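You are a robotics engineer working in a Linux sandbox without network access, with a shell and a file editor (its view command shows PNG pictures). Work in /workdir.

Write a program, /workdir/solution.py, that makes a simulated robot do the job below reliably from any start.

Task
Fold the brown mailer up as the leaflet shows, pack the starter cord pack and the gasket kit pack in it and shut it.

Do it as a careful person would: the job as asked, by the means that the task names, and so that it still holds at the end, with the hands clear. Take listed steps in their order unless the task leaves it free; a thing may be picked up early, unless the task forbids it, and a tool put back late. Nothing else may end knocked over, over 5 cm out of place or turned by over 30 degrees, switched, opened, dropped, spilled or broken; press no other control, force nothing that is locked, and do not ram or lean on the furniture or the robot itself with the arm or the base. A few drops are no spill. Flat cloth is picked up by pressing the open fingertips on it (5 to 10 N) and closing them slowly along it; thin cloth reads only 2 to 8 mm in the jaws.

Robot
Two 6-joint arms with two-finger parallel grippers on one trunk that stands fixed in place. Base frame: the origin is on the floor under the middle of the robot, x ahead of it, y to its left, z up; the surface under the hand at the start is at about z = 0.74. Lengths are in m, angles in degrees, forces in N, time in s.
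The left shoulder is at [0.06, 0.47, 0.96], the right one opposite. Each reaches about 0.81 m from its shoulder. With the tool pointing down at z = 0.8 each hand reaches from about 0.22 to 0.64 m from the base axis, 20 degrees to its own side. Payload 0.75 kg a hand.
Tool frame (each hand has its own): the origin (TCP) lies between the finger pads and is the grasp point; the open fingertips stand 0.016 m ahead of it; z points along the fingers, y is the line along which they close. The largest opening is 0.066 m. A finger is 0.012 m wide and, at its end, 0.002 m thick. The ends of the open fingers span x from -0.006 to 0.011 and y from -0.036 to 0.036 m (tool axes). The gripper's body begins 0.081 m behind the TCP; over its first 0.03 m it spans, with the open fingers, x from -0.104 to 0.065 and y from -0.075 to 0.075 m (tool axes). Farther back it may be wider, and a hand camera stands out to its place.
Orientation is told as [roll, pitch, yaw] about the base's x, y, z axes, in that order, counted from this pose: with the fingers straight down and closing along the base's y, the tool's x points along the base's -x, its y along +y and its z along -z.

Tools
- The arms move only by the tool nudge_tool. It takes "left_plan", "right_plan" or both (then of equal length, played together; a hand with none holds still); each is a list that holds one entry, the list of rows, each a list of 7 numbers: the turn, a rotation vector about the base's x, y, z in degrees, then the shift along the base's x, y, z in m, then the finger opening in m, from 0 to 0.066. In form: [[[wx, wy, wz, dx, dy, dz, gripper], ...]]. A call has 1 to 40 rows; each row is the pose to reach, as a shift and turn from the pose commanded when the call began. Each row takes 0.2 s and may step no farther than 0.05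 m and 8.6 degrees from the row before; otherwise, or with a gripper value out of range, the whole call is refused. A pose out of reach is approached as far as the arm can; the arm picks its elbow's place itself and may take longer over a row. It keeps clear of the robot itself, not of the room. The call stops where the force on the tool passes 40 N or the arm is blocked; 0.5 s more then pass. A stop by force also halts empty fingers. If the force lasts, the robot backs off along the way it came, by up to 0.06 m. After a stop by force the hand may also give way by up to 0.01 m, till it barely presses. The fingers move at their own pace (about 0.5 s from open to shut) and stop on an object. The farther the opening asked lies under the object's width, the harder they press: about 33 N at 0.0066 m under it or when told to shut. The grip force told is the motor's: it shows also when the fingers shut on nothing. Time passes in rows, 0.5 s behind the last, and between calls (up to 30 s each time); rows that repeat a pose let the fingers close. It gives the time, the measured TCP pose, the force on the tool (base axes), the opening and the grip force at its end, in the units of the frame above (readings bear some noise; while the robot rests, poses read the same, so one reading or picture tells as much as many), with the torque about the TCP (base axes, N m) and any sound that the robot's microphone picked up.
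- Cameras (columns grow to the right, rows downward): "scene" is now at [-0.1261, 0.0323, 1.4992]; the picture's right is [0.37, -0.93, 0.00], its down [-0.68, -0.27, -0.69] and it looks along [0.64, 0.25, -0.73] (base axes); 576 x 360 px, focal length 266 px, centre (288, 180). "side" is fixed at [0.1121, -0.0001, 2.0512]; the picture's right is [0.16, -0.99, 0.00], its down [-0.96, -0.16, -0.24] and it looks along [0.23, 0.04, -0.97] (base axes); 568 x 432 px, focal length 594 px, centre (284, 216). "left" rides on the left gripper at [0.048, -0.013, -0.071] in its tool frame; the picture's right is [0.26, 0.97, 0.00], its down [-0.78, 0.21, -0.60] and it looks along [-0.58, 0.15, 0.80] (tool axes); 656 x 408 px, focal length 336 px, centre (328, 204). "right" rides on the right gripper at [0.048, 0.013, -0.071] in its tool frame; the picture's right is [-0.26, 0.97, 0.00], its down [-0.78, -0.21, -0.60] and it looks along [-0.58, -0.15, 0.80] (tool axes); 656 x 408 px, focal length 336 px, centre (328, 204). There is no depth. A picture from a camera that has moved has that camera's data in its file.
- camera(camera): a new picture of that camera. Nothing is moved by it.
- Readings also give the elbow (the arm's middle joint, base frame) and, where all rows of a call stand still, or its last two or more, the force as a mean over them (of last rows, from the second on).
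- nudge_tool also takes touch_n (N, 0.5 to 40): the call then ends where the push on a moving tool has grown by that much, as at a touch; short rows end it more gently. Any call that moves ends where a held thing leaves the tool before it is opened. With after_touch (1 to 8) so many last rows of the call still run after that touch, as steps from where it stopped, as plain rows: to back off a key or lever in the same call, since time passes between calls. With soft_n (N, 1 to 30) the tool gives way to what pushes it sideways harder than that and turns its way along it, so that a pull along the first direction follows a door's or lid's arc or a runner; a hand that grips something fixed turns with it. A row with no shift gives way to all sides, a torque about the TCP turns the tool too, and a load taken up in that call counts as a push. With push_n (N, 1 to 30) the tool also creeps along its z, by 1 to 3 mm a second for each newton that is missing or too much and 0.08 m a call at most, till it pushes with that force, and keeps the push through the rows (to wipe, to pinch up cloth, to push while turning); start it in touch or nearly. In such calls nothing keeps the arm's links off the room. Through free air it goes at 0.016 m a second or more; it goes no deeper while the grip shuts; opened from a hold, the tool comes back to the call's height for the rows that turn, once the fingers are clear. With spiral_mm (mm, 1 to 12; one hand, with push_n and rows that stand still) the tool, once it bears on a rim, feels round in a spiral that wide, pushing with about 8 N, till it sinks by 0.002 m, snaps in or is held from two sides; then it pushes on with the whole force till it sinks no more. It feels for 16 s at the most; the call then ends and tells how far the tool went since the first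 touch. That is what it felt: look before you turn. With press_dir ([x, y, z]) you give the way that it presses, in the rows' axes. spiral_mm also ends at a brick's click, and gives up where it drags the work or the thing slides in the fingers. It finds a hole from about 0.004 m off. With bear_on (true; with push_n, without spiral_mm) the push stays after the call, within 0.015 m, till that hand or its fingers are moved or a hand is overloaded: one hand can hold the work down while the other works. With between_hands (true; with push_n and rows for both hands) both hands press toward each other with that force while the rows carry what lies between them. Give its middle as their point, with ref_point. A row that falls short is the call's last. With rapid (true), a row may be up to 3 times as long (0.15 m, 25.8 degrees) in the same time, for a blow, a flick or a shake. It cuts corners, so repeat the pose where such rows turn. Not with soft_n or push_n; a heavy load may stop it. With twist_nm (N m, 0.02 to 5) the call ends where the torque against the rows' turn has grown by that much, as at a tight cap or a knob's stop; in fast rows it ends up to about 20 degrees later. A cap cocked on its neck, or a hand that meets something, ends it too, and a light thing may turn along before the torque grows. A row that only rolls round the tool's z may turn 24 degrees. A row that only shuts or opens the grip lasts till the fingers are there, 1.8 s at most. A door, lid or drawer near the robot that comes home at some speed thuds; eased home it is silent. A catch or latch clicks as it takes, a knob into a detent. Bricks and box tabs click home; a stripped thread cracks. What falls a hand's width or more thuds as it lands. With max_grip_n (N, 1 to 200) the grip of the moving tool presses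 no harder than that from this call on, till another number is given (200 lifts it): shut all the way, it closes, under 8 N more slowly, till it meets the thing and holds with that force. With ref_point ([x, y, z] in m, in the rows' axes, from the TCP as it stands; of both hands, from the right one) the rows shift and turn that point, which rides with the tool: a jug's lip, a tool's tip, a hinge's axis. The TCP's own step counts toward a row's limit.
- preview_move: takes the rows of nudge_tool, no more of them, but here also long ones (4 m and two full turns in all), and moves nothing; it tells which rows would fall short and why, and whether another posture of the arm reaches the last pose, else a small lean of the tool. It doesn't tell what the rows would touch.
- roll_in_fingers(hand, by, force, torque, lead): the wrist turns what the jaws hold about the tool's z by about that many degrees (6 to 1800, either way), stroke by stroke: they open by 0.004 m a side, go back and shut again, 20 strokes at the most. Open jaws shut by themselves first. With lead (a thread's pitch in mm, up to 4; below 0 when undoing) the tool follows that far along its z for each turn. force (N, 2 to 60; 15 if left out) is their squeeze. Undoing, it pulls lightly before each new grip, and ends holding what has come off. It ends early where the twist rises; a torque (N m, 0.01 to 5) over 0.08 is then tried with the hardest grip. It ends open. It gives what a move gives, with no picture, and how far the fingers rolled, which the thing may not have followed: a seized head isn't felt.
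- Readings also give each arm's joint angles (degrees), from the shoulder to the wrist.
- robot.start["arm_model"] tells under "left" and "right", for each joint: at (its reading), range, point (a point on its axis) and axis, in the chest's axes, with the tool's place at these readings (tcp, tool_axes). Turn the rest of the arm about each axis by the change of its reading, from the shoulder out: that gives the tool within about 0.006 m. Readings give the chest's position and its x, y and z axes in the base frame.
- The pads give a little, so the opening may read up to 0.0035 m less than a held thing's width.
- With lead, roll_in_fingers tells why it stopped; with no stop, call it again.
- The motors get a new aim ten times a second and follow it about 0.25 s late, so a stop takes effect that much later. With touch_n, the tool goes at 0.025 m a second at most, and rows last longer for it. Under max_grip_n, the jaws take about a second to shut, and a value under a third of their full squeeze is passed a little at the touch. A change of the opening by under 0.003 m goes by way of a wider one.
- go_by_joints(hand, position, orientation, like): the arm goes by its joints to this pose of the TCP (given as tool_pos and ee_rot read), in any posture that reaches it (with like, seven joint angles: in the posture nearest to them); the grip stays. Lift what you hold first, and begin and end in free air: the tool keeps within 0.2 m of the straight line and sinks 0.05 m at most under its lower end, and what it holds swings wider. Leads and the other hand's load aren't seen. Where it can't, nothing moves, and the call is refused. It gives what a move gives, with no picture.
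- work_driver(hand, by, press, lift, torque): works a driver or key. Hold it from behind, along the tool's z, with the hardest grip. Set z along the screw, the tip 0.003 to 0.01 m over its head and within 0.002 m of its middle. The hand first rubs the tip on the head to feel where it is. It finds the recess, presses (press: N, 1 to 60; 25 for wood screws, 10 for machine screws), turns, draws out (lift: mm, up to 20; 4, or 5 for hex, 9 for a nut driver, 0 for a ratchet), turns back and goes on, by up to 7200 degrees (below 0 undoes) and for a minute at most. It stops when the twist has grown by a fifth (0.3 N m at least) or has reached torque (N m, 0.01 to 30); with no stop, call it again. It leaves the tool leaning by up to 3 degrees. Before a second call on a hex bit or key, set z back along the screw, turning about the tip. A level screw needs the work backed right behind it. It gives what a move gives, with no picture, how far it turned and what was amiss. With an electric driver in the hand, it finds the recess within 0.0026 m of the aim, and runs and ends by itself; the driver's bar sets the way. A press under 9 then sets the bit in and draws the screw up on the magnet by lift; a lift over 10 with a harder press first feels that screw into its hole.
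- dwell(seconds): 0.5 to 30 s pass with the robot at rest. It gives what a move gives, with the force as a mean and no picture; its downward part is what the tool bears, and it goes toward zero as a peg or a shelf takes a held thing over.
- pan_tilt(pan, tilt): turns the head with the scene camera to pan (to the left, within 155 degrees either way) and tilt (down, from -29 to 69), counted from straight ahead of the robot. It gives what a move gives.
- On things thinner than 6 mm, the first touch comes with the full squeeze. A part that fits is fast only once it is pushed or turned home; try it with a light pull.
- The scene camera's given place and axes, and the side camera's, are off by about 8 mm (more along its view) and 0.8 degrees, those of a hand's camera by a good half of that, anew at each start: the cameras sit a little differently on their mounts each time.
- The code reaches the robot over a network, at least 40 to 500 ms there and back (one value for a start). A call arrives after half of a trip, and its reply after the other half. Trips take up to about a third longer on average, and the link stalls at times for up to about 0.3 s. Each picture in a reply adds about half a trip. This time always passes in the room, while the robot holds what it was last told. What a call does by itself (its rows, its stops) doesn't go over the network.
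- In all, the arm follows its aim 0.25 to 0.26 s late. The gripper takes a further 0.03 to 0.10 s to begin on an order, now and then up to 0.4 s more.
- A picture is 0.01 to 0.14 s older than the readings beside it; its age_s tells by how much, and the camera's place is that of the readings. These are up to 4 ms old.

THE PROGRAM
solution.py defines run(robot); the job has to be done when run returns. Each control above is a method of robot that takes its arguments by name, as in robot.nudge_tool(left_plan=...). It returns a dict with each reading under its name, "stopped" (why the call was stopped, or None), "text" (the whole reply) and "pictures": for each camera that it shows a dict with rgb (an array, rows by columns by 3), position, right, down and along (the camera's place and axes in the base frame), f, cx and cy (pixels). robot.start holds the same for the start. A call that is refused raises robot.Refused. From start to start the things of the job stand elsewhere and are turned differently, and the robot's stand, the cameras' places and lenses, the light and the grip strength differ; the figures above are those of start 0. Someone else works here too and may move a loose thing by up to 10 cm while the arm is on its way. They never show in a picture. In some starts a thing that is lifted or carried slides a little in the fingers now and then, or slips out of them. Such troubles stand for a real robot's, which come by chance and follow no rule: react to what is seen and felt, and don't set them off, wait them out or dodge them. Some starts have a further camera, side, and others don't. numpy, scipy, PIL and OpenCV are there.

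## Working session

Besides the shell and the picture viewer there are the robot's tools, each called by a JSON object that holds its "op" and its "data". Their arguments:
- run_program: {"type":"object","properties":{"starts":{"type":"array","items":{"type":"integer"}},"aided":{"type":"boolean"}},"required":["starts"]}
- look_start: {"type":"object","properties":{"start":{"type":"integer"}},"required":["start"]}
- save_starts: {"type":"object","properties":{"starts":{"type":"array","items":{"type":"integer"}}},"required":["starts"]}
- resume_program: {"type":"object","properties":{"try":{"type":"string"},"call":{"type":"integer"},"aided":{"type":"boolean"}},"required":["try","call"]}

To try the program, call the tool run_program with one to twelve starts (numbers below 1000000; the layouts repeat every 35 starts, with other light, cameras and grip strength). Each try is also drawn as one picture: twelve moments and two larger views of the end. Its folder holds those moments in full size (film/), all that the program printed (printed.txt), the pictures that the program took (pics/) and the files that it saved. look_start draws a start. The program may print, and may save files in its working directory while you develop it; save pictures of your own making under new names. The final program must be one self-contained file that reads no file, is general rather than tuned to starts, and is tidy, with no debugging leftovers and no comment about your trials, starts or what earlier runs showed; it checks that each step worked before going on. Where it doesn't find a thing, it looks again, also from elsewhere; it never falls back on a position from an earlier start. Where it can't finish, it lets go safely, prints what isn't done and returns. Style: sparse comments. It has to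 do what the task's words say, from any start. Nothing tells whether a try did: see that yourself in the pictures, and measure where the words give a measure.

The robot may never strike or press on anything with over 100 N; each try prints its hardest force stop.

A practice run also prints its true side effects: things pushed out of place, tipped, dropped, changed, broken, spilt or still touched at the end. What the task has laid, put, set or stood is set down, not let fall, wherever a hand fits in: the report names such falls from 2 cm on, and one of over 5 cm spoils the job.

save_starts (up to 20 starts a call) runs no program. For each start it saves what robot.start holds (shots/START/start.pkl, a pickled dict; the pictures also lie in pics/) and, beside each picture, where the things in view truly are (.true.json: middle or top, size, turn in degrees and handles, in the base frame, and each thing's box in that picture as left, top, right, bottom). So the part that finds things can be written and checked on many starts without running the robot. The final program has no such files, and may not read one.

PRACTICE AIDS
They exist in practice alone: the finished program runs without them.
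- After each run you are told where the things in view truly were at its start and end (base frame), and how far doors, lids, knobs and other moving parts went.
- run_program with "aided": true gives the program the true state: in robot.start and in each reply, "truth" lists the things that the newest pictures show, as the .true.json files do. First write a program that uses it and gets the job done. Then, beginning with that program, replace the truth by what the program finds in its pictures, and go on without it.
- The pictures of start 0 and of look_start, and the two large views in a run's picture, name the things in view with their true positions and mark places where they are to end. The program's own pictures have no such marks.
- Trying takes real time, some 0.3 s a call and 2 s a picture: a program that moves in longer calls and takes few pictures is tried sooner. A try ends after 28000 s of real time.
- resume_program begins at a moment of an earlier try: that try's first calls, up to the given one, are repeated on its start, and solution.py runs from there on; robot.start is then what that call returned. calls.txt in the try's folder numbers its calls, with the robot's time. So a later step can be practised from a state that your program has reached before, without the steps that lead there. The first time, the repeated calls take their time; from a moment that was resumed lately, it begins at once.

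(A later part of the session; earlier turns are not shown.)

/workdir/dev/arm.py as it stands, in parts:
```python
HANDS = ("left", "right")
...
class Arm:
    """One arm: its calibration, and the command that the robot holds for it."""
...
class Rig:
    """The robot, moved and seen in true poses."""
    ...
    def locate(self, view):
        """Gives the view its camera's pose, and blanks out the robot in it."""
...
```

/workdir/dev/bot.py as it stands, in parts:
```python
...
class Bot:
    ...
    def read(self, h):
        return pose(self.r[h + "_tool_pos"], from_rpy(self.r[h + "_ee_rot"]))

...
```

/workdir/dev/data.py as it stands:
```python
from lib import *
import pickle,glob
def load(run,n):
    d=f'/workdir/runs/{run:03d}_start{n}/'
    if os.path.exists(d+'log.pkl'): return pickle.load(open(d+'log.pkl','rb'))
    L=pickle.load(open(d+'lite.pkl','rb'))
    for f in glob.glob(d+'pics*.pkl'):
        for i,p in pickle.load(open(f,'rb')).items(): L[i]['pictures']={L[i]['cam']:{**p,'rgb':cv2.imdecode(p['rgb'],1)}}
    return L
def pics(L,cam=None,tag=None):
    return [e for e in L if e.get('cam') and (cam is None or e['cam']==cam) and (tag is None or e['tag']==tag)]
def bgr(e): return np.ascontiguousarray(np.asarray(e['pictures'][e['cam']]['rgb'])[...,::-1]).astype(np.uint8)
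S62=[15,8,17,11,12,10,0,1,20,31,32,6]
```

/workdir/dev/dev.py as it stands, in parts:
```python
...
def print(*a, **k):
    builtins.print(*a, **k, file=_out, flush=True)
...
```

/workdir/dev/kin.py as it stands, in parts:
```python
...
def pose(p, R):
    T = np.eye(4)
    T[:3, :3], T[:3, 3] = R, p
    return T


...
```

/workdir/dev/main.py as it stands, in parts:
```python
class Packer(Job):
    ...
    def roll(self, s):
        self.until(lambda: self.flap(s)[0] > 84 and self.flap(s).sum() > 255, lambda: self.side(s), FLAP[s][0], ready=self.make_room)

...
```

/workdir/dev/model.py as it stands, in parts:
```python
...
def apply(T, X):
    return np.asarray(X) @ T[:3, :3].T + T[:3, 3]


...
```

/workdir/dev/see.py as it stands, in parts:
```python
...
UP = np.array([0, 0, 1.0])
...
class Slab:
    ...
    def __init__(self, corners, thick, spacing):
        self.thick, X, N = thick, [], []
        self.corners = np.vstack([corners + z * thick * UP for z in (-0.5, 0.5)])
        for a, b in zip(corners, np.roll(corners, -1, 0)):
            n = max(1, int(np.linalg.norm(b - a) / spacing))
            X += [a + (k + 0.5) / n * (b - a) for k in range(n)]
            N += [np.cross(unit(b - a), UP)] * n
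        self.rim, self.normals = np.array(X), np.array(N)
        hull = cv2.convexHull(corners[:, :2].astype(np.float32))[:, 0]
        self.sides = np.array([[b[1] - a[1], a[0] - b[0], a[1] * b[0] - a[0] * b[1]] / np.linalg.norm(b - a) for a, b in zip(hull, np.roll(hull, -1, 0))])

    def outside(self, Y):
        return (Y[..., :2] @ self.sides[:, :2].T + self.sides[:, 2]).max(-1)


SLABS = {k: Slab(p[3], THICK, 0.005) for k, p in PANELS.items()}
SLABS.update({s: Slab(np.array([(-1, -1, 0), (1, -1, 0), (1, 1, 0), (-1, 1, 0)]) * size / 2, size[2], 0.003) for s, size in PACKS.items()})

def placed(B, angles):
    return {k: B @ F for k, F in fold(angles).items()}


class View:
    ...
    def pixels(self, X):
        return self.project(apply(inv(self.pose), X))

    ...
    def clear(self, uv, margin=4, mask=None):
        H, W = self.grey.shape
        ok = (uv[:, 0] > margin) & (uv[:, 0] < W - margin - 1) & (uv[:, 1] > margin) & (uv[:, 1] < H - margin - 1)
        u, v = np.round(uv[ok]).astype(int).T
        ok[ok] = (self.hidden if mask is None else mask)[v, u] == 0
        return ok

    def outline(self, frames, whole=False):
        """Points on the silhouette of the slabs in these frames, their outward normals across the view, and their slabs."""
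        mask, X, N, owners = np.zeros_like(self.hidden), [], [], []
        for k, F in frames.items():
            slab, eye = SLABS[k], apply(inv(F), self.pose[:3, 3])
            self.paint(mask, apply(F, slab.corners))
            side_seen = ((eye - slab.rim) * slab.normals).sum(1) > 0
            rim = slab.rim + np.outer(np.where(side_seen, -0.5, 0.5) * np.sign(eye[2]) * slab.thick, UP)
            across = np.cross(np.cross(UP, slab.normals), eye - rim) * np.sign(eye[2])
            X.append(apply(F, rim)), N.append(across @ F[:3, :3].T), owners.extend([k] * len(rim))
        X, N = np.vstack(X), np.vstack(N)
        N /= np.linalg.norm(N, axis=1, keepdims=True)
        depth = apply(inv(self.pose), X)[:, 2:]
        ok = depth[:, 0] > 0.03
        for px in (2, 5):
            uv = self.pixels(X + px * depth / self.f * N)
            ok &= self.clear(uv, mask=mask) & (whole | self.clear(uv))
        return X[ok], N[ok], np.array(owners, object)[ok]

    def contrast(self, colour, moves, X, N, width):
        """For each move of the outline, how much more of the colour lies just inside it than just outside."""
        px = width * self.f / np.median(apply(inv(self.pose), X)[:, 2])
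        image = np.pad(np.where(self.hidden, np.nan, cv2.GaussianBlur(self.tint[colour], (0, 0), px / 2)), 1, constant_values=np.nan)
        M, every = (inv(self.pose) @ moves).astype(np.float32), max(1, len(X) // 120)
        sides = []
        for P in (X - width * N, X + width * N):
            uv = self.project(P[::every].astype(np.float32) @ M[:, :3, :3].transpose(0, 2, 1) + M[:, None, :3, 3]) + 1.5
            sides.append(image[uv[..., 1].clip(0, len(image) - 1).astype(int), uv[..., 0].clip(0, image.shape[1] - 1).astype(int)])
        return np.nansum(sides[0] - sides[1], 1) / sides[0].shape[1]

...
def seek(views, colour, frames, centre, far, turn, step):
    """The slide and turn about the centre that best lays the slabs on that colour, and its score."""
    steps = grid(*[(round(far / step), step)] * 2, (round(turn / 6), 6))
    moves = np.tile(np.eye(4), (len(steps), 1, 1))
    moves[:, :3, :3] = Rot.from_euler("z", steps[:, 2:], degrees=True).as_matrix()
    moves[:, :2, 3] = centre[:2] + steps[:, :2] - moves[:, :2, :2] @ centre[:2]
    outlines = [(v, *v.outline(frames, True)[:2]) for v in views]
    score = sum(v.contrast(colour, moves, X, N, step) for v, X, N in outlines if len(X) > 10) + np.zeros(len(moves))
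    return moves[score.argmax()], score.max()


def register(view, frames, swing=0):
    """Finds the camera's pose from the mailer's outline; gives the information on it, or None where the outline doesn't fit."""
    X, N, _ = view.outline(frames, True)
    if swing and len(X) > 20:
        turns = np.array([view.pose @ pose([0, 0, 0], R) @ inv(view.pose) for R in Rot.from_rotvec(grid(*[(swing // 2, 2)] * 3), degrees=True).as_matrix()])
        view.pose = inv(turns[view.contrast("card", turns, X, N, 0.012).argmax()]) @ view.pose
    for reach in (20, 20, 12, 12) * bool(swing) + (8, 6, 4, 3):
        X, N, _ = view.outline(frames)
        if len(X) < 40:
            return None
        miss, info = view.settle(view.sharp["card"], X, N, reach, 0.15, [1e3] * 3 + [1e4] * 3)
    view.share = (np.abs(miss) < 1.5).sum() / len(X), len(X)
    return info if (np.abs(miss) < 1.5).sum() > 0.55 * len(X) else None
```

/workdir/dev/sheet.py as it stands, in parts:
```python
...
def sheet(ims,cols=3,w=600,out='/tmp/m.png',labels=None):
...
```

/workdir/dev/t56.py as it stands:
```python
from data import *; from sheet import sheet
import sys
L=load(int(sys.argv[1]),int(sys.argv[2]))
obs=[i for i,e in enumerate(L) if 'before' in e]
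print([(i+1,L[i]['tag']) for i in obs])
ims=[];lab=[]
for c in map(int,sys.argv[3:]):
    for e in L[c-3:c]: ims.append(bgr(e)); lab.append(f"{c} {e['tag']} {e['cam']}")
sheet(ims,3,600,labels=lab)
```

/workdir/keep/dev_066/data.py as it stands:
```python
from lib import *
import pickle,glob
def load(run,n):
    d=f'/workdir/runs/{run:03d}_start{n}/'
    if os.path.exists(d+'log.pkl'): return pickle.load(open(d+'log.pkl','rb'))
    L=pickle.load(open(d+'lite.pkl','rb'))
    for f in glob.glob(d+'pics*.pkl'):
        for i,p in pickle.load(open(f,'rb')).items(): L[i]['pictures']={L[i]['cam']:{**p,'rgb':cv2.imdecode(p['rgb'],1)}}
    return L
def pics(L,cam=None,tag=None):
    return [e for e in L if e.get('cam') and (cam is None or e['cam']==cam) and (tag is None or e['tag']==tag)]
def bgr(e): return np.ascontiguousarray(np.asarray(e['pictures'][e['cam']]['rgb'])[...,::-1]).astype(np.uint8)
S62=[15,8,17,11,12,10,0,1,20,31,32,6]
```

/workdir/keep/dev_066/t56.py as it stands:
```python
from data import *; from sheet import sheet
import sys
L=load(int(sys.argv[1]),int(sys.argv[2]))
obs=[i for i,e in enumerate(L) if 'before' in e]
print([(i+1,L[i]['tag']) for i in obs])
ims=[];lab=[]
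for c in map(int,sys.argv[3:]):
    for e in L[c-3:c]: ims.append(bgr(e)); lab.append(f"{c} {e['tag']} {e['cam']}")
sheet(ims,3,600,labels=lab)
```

```bash
cd /workdir/dev; cat lib.py sheet.py; python3 t56.py 66 1 | fold -w 200; cat ../runs/066_start1/out.txt | grep -E "OBS|==" | cut -c1-130
```

```text
import sys,os
os.chdir('/workdir/dev')
for _f in ('kin.py','model.py','see.py','arm.py','plan.py'): exec(open(_f).read())
np.set_printoptions(suppress=True,linewidth=200)
import sys,glob,cv2,numpy as np,os
def sheet(ims,cols=3,w=600,out='/tmp/m.png',labels=None):
    h=int(w*408/656); T=[]
    for i,im in enumerate(ims):
        s=min(w/im.shape[1],h/im.shape[0]); im=cv2.resize(im,None,fx=s,fy=s,interpolation=cv2.INTER_AREA if s<1 else cv2.INTER_CUBIC)
        t=np.zeros((h,w,3),np.uint8); t[:min(h,im.shape[0]),:min(w,im.shape[1])]=im[:h,:w]
        if labels: cv2.putText(t,labels[i],(4,16),0,0.5,(0,0,0),3); cv2.putText(t,labels[i],(4,16),0,0.5,(0,255,255),1)
        T.append(t)
    while len(T)%cols: T.append(np.zeros((h,w,3),np.uint8))
    cv2.imwrite(out,np.vstack([np.hstack(T[i:i+cols]) for i in range(0,len(T),cols)]))
if __name__=='__main__':
    fs=sys.argv[3:]
    sheet([cv2.imread(f) for f in fs],int(sys.argv[1]),int(sys.argv[2]),labels=[os.path.basename(f) for f in fs])
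[(69, 'start'), (74, 'over pack 1'), (87, 'after'), (92, 'over pack -1'), (105, 'after'), (111, 'confirm'), (123, 'after'), (128, 'confirm'), (134, 'held'), (143, 'ear lifted'), (160, 'after'), (165, 
'confirm'), (171, 'held'), (180, 'ear lifted'), (197, 'after'), (202, 'confirm'), (213, 'after'), (218, 'confirm'), (224, 'held inside'), (238, 'after'), (252, 'after'), (260, 'confirm'), (266, 'held 
inside'), (280, 'after'), (294, 'after'), (306, 'after'), (318, 'after'), (327, 'side lifted'), (337, 'side stood'), (347, 'side creased'), (364, 'after'), (372, 'confirm'), (378, 'held inside'), (387
, 'side lifted'), (397, 'side stood'), (407, 'side creased'), (422, 'after'), (429, 'before pack'), (434, 'over pack 1'), (442, 'carried 1'), (451, 'after'), (455, 'before pack'), (460, 'over pack -1'
), (468, 'carried -1'), (477, 'after'), (482, 'confirm'), (495, 'after'), (503, 'confirm'), (515, 'wings in'), (523, 'over lid'), (534, 'astride'), (539, 'tucked'), (550, 'after')]
== #0 0 find the mailer t=0
== #65 1 find the packs t=121
#69 OBS start (286,-72,-15) 
== #69 2 raise the front wall t=126
#74 OBS over pack 1 (286,-72,-15) 
#87 OBS after (286,-72,-15) 
#92 OBS over pack -1 (286,-72,-15) 
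#105 OBS after (286,-72,-15) 
#111 OBS confirm (286,-72,-15) 
#123 OBS after (328,-26,-35) 
#128 OBS confirm (328,-26,-35) 
#134 OBS held (327,-27,-35) 
#143 OBS ear lifted (325,-29,-35) fearL=23
#160 OBS after (344,-22,-32) 
== #160 3 raise the back wall t=277
#165 OBS confirm (344,-22,-32) 
#171 OBS held (344,-22,-32) 
#180 OBS ear lifted (347,-18,-31) bearR=24
#197 OBS after (377,1,5) 
== #197 4 fold the ears in t=356
#202 OBS confirm (377,1,5) 
#213 OBS after (395,0,1) 
#218 OBS confirm (395,0,1) 
#224 OBS held inside (394,1,1) 
#238 OBS after (394,3,1) 
#252 OBS after (393,4,1) 
#260 OBS confirm (393,4,1) 
#266 OBS held inside (392,2,1) 
#280 OBS after (391,1,1) 
#294 OBS after (391,0,1) 
== #294 5 square the walls t=578
#306 OBS after (391,0,1) 
#318 OBS after (390,0,1) 
== #318 6 roll the left side t=611
#327 OBS side lifted (391,-1,1) innerL=13 topL=-0
#337 OBS side stood (391,-1,1) 
#347 OBS side creased (391,-1,1) 
#364 OBS after (392,-2,-0) 
== #364 7 roll the right side t=701
#372 OBS confirm (392,-1,-0) 
#378 OBS held inside (392,-1,-0) 
#387 OBS side lifted (392,2,1) innerR=15 topR=1
#397 OBS side stood (392,3,1) 
#407 OBS side creased (392,3,1) 
#422 OBS after (392,3,-0) 
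== #422 8 pack the starter cord t=807
#429 OBS before pack (392,3,-0) 
#434 OBS over pack 1 (392,3,-0) 
#442 OBS carried 1 (392,3,-0) 
#451 OBS after (391,5,-1) 
== #451 9 pack the gasket kit t=848
#455 OBS before pack (391,5,-1) 
#460 OBS over pack -1 (391,5,-1) 
#468 OBS carried -1 (391,5,-1) 
#477 OBS after (391,3,-0) 
== #477 10 crease the tuck flap t=882
#482 OBS confirm (391,3,-0) 
#495 OBS after (392,2,-1) 
== #495 11 shut the lid t=918
#503 OBS confirm (392,2,-1) 
#515 OBS wings in (396,2,-1) 
#523 OBS over lid (397,2,-1) back=89
#534 OBS astride (396,1,-0) 
#539 OBS tucked (398,1,-0) 
#550 OBS after (396,0,-0) Traceback (most recent call last):
  File "/workdir/dev/t56.py", line 9, in <module>
    sheet(ims,3,600,labels=lab)
    ~~~~~^^^^^^^^^^^^^^^^^^^^^^
  File "/workdir/dev/sheet.py", line 10, in sheet
    cv2.imwrite(out,np.vstack([np.hstack(T[i:i+cols]) for i in range(0,len(T),cols)]))
                    ~~~~~~~~~^^^^^^^^^^^^^^^^^^^^^^^^^^^^^^^^^^^^^^^^^^^^^^^^^^^^^^^^
    return _nx.concatenate(arrs, 0, dtype=dtype, casting=casting)
           ~~~~~~~~~~~~~~~^^^^^^^^^^^^^^^^^^^^^^^^^^^^^^^^^^^^^^^
ValueError: need at least one array to concatenate
```

```bash
cd /workdir/dev; python3 t56.py 66 1 69 143 160 238 >/dev/null; cp /tmp/m.png /tmp/m1.png; python3 t56.py 66 1 294 327 347 364 >/dev/null; cp /tmp/m.png /tmp/m2.png
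```

```text
(no output)
```

View /tmp/m1.png

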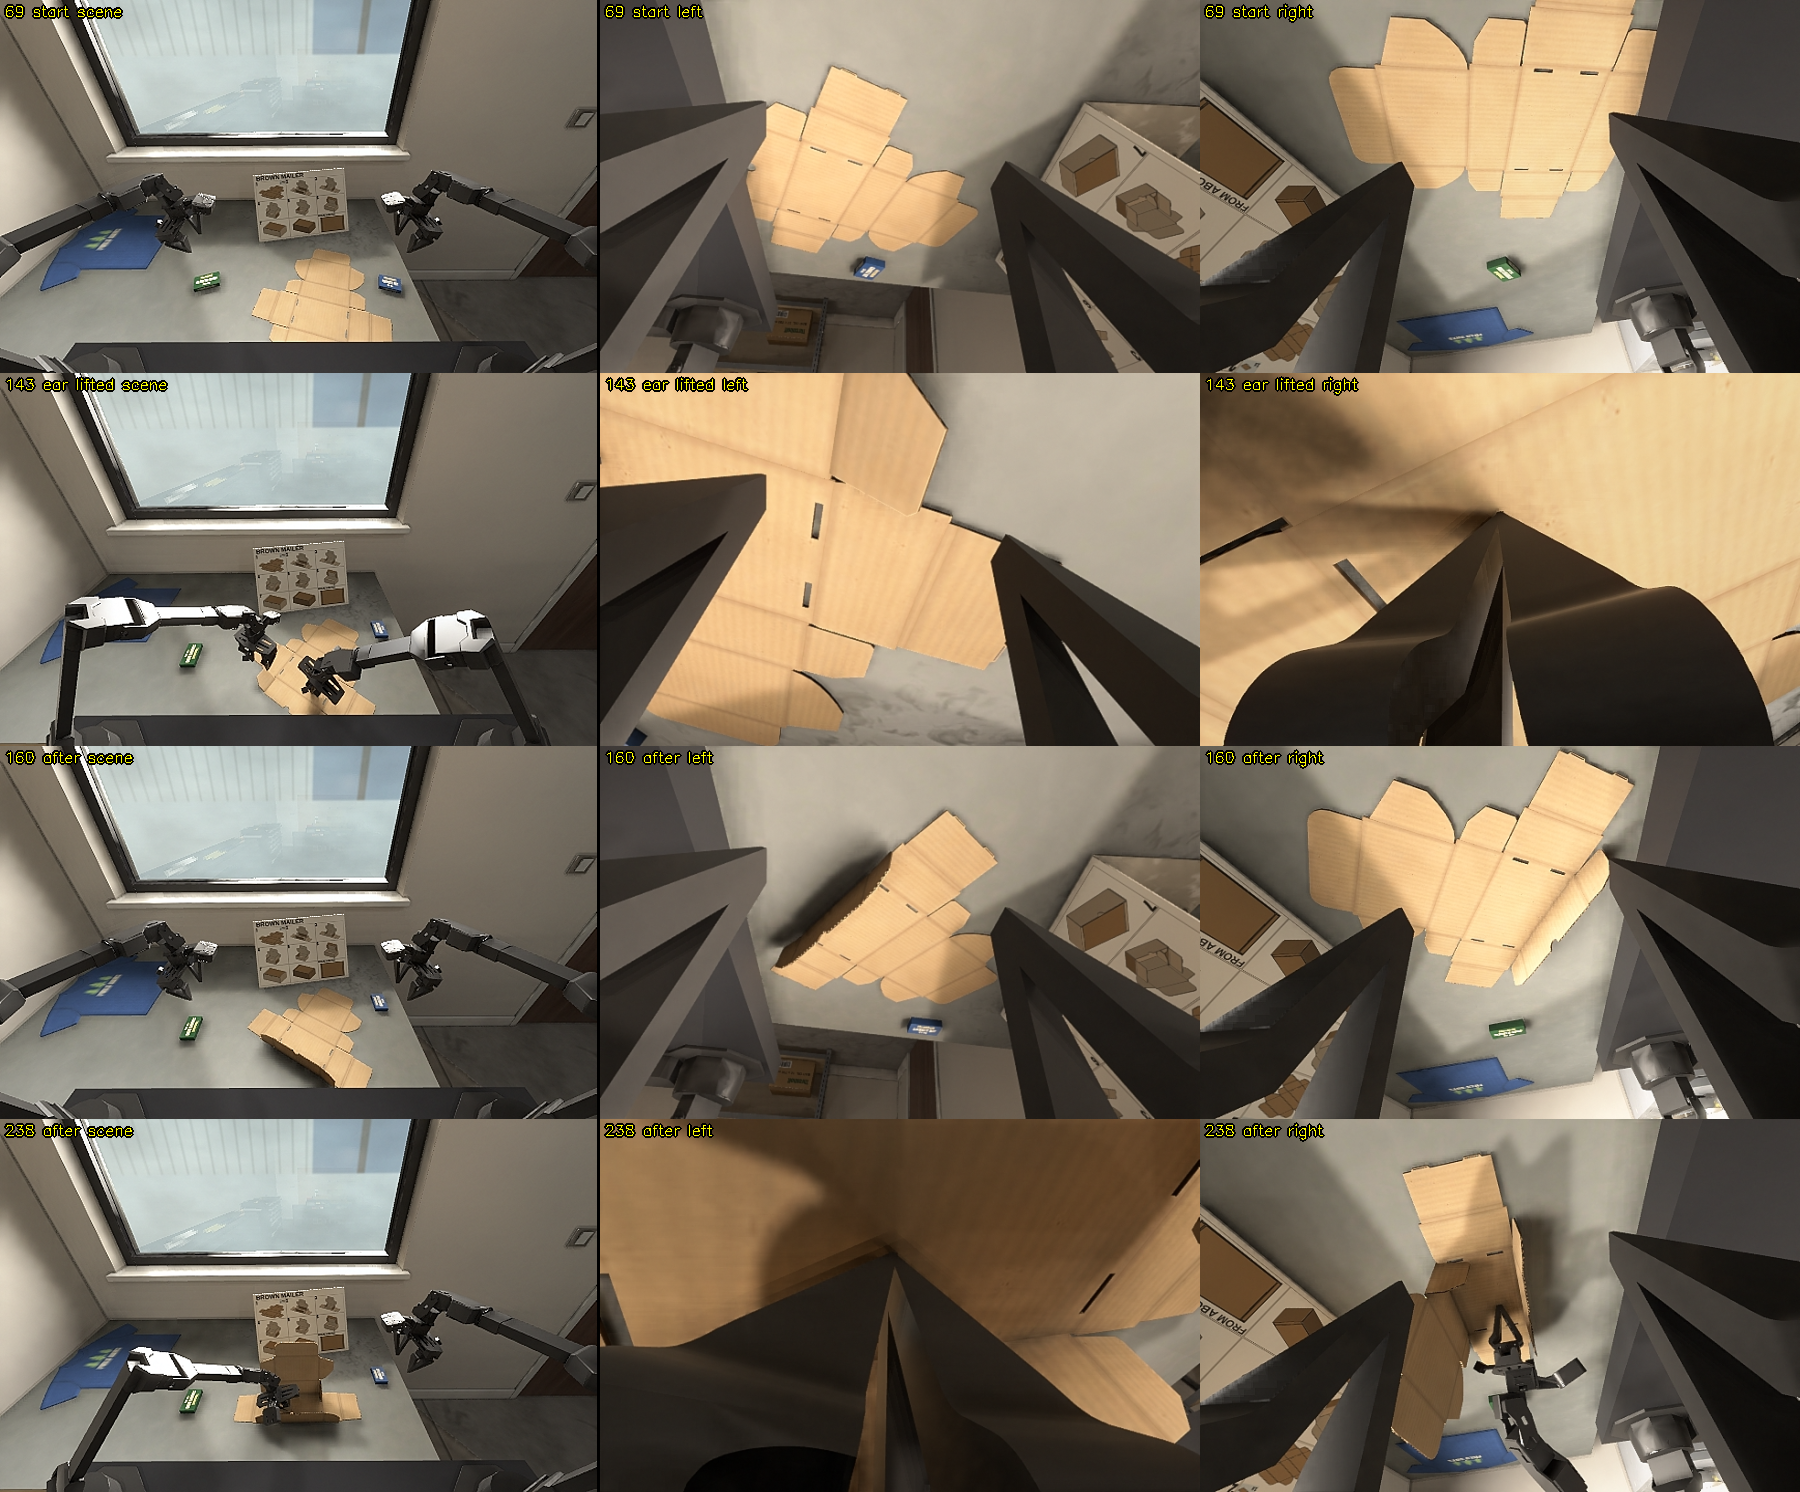

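View /tmp/m2.png

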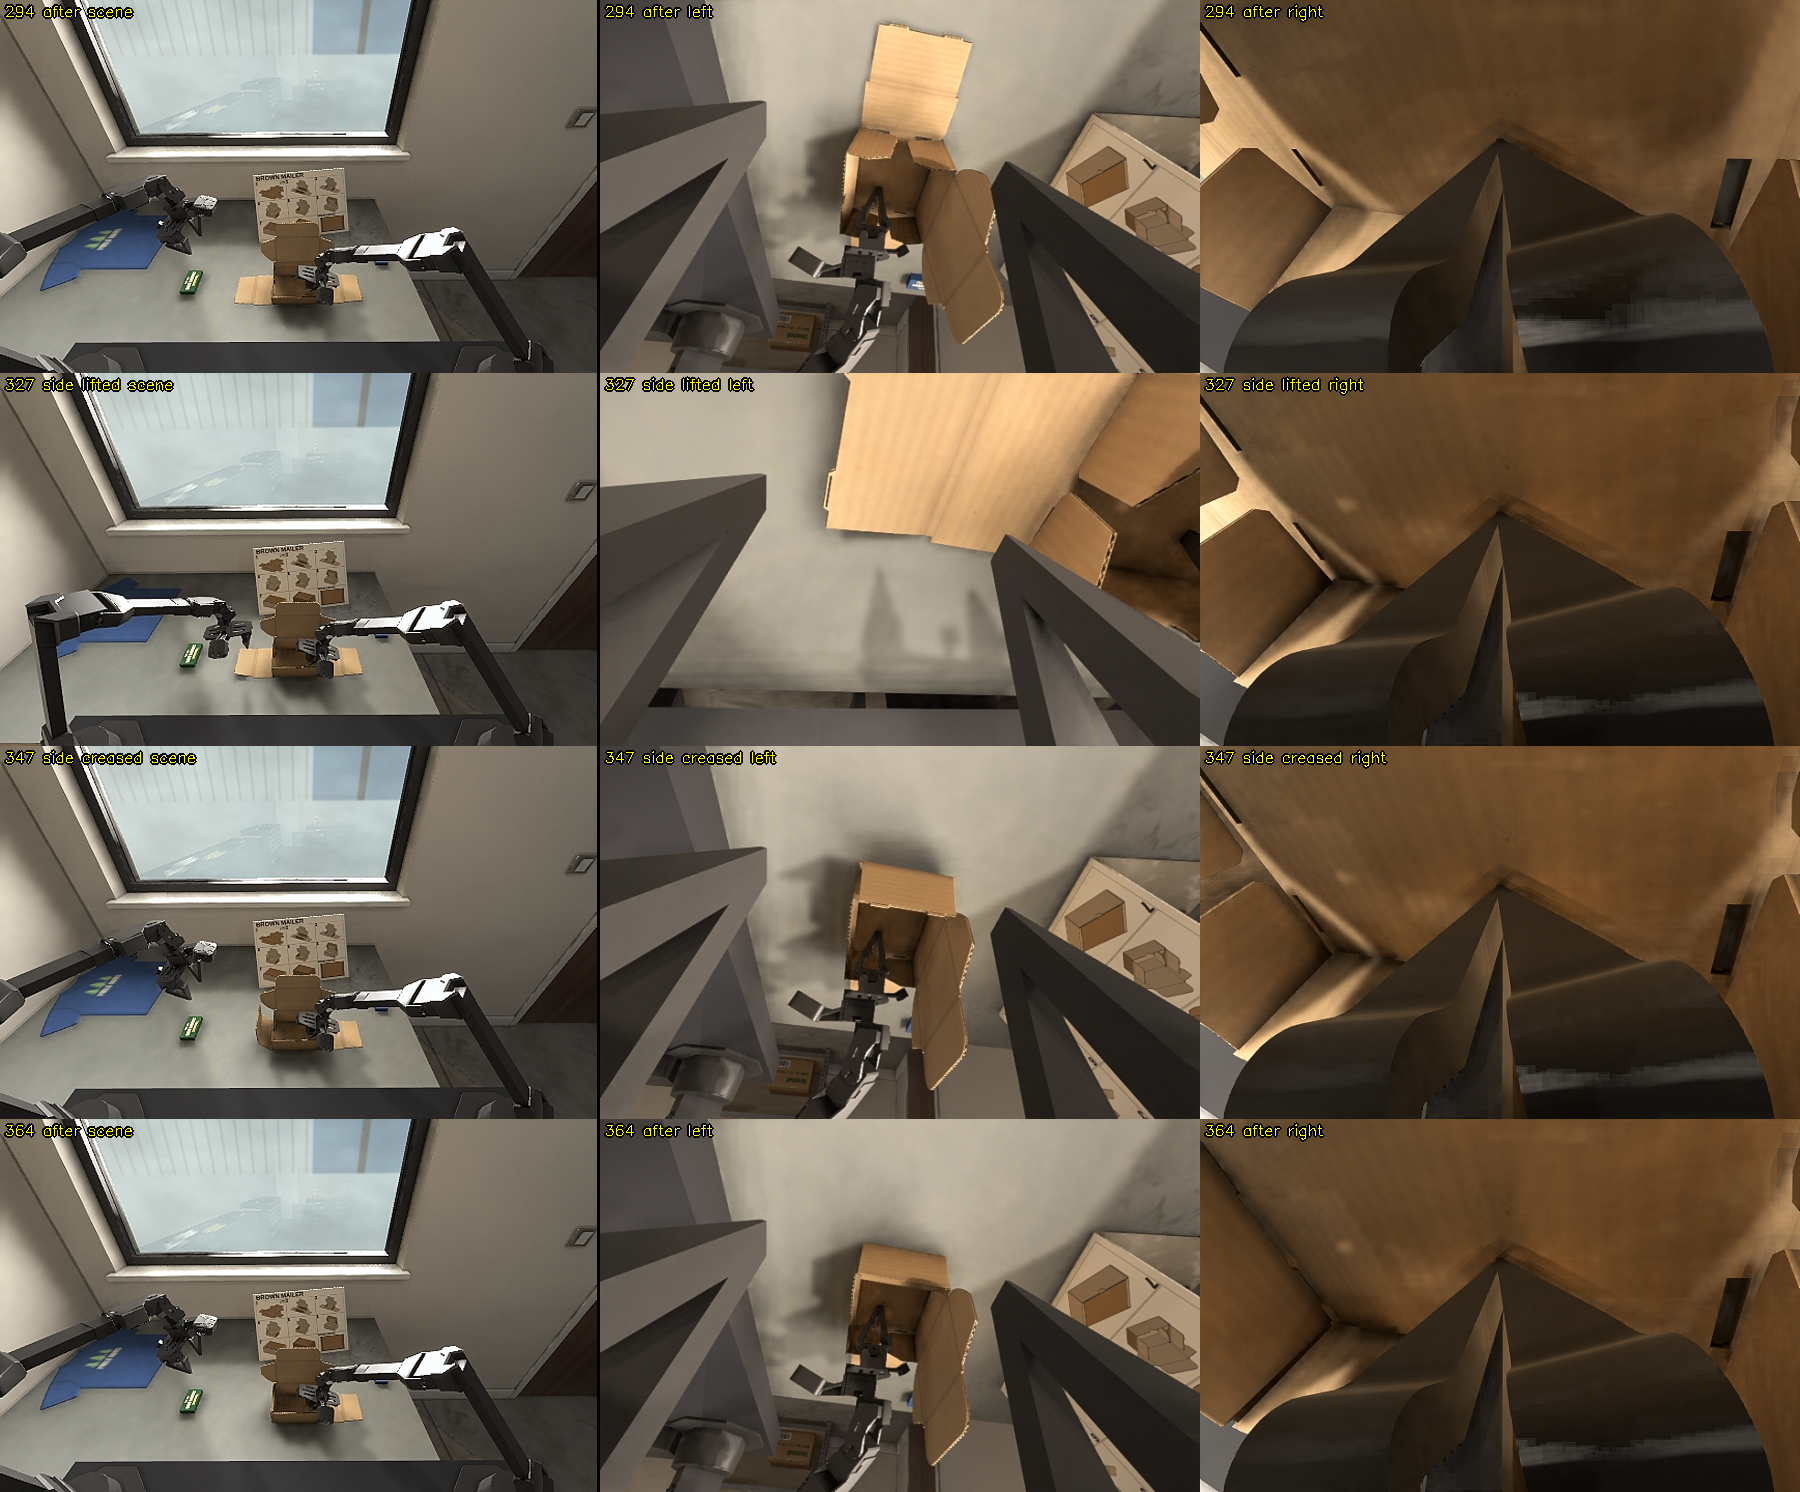

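```bash
cd /workdir/dev; cp see.py see_v2.py; python3 - <<'EOF'
s=open('see.py').read()
a=s.index('        hull = cv2.convexHull(corners'); b=s.index('SLABS = {')
s=s[:a]+'''        hull = cv2.convexHull(corners[:, :2].astype(np.float32))[:, 0]
        sides = [[b[1] - a[1], a[0] - b[0], 0, a[1] * b[0] - a[0] * b[1]] / np.linalg.norm(b - a) for a, b in zip(hull, np.roll(hull, -1, 0))]
        self.planes = np.array(sides + [(0, 0, z, -thick / 2) for z in (1, -1)])

    def outside(self, Y):
        return (Y[..., :2] @ self.planes[:-2, :2].T + self.planes[:-2, 3]).max(-1)


'''+s[b:]
a=s.index('    def outline('); b=s.index('    def contrast(')
s=s[:a]+'''    def outline(self, frames, whole=False, every=1):
        """Points on the slabs' visible edges: places, outward normals across the view, slabs, and whether another slab lies behind."""
        X, N, owners, planes, origin = [], [], [], [], self.pose[:3, 3]
        for i, (k, F) in enumerate(frames.items()):
            slab, eye = SLABS[k], (origin - F[:3, 3]) @ F[:3, :3]
            rim, normals = slab.rim[::every], slab.normals[::every]
            side_seen = ((eye - rim) * normals).sum(1) > 0
            rim = rim + np.outer(np.where(side_seen, -0.5, 0.5) * np.sign(eye[2]) * slab.thick, UP)
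            across = (normals * (eye - rim)[:, 2:] - np.outer(((eye - rim) * normals).sum(1), UP)) * np.sign(eye[2])
            X.append(apply(F, rim)), N.append(across @ F[:3, :3].T), owners.append(np.full(len(rim), i))
            planes.append(np.column_stack([slab.planes[:, :3] @ F[:3, :3].T, slab.planes @ [*eye, 1]]).astype(np.float32))
        X, N, owners = np.vstack(X), np.vstack(N), np.concatenate(owners)
        N /= np.linalg.norm(N, axis=1, keepdims=True) + 1e-12
        depth = (X - origin) @ self.pose[:3, 2]
        ok = (depth > 0.03) & (whole | self.clear(self.pixels(X)))
        X, N, owners, depth = X[ok], N[ok], owners[ok], depth[ok]
        rays = (X - origin + np.array([-2, 2, 5])[:, None, None] * depth[:, None] / self.f * N).astype(np.float32)
        first = np.full(rays.shape[:2], np.inf)
        for i, P in enumerate(planes):
            rate = np.einsum("pc,knc->pkn", P[:, :3], rays, optimize=True) + 1e-12
            t = -P[:, 3, None, None] / rate
            enter, leave = np.where(rate < 0, t, 0).max(0), np.where(rate > 0, t, np.inf).min(0)
            first = np.where((enter < leave) & (owners != i), np.minimum(first, enter), first)
        beyond = (first - 1) * depth
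        ok = (beyond[0] > -0.004) & (beyond[1:].min(0) > 0.008)
        return X[ok], N[ok], owners[ok], np.isfinite(beyond[1:, ok].min(0))

    def silhouette(self, frames, whole=False):
        X, N, _, inner = self.outline(frames, whole)
        return X[~inner], N[~inner]

'''+s[b:]
s=s.replace("outlines = [(v, *v.outline(frames, True)[:2]) for v in views]","outlines = [(v, *v.silhouette(frames, True)) for v in views]")
s=s.replace("X, N, _ = view.outline(frames, True)","X, N = view.silhouette(frames, True)").replace("X, N, _ = view.outline(frames)","X, N = view.silhouette(frames)")
open('see.py','w').write(s)
EOF
cat > obs.py <<'EOF'
from data import *
exec(open('job.py').read()); exec(open('main.py').read())
from sheet import sheet
S66=[1,10,12,15,20,31]
def observes(run,n):
    L=load(run,n); out=[]
    for i,e in enumerate(L):
        if 'before' in e:
            out.append(dict(call=i+1,tag=e['tag'],state=e['before'],pics={x['cam']:x['pictures'][x['cam']] for x in L[i-2:i+1]}))
    return out
def restore(o,scene=None):
    J,A,R,T=pickle.loads(o['state'])
    rig=Rig.__new__(Rig); rig.__dict__.update(R); rig.arms={h:Arm(h) for h in HANDS}; rig.scene=scene
    for h in HANDS: rig.arms[h].__dict__.update(A[h])
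    j=Packer(rig); j.__dict__.update(J)
    views=[]
    for c,p in o['pics'].items():
        v=View(p,rig.white[c]); v.camera=c; v.postures={h:(a.q,a.gap) for h,a in rig.arms.items()}; views.append(rig.locate(v))
    T['Bc']=T['C']@T['B']
    return j,views,T
def draw(v,frames,k=2,crop=True):
    im=cv2.resize(np.clip(v.rgb[...,::-1],0,255).astype(np.uint8),None,fx=k,fy=k,interpolation=cv2.INTER_CUBIC)
    hid=cv2.resize(v.hidden,None,fx=k,fy=k,interpolation=cv2.INTER_NEAREST); im[hid>0]=im[hid>0]*0.6+np.array([60,0,0])
    X,N,o,inner=v.outline(frames)
    U=(v.pixels(X)+.5)*k-.5
    for u,i in zip(U,inner): cv2.circle(im,tuple((u*8).astype(int).tolist()),7,(255,0,255) if i else (0,255,0),-1,cv2.LINE_AA,3)
    if crop and len(U)>3:
        lo=np.maximum(U.min(0)-30,0).astype(int); hi=(U.max(0)+30).astype(int); im=im[lo[1]:hi[1],lo[0]:hi[0]]
    return im
EOF
cat > t60.py <<'EOF'
from obs import *
import time
O=observes(66,int(sys.argv[1])); j,V,T=restore(O[0]); print(register(V[0],placed(j.B,{}),4) is not None,V[0].share); scene=V[0].pose
ims=[];lab=[]
for o in O:
    if o['call'] in map(int,sys.argv[2:]):
        j,V,T=restore(o,scene); t=time.time()
        for v in V: v.outline(placed(T['Bc'],T['A']))
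        print(time.time()-t)
        for v in V: ims.append(draw(v,placed(T['Bc'],T['A']),3)); lab.append(f"{o['call']} {o['tag']} {v.camera}")
sheet(ims,3,640,labels=lab)
EOF
OMP_NUM_THREADS=1 python3 t60.py 1 238 347 451 515
```

```text
True (np.float64(0.9951923076923077), 208)
0.03143739700317383
0.03152179718017578
0.050739288330078125
0.02429676055908203
```

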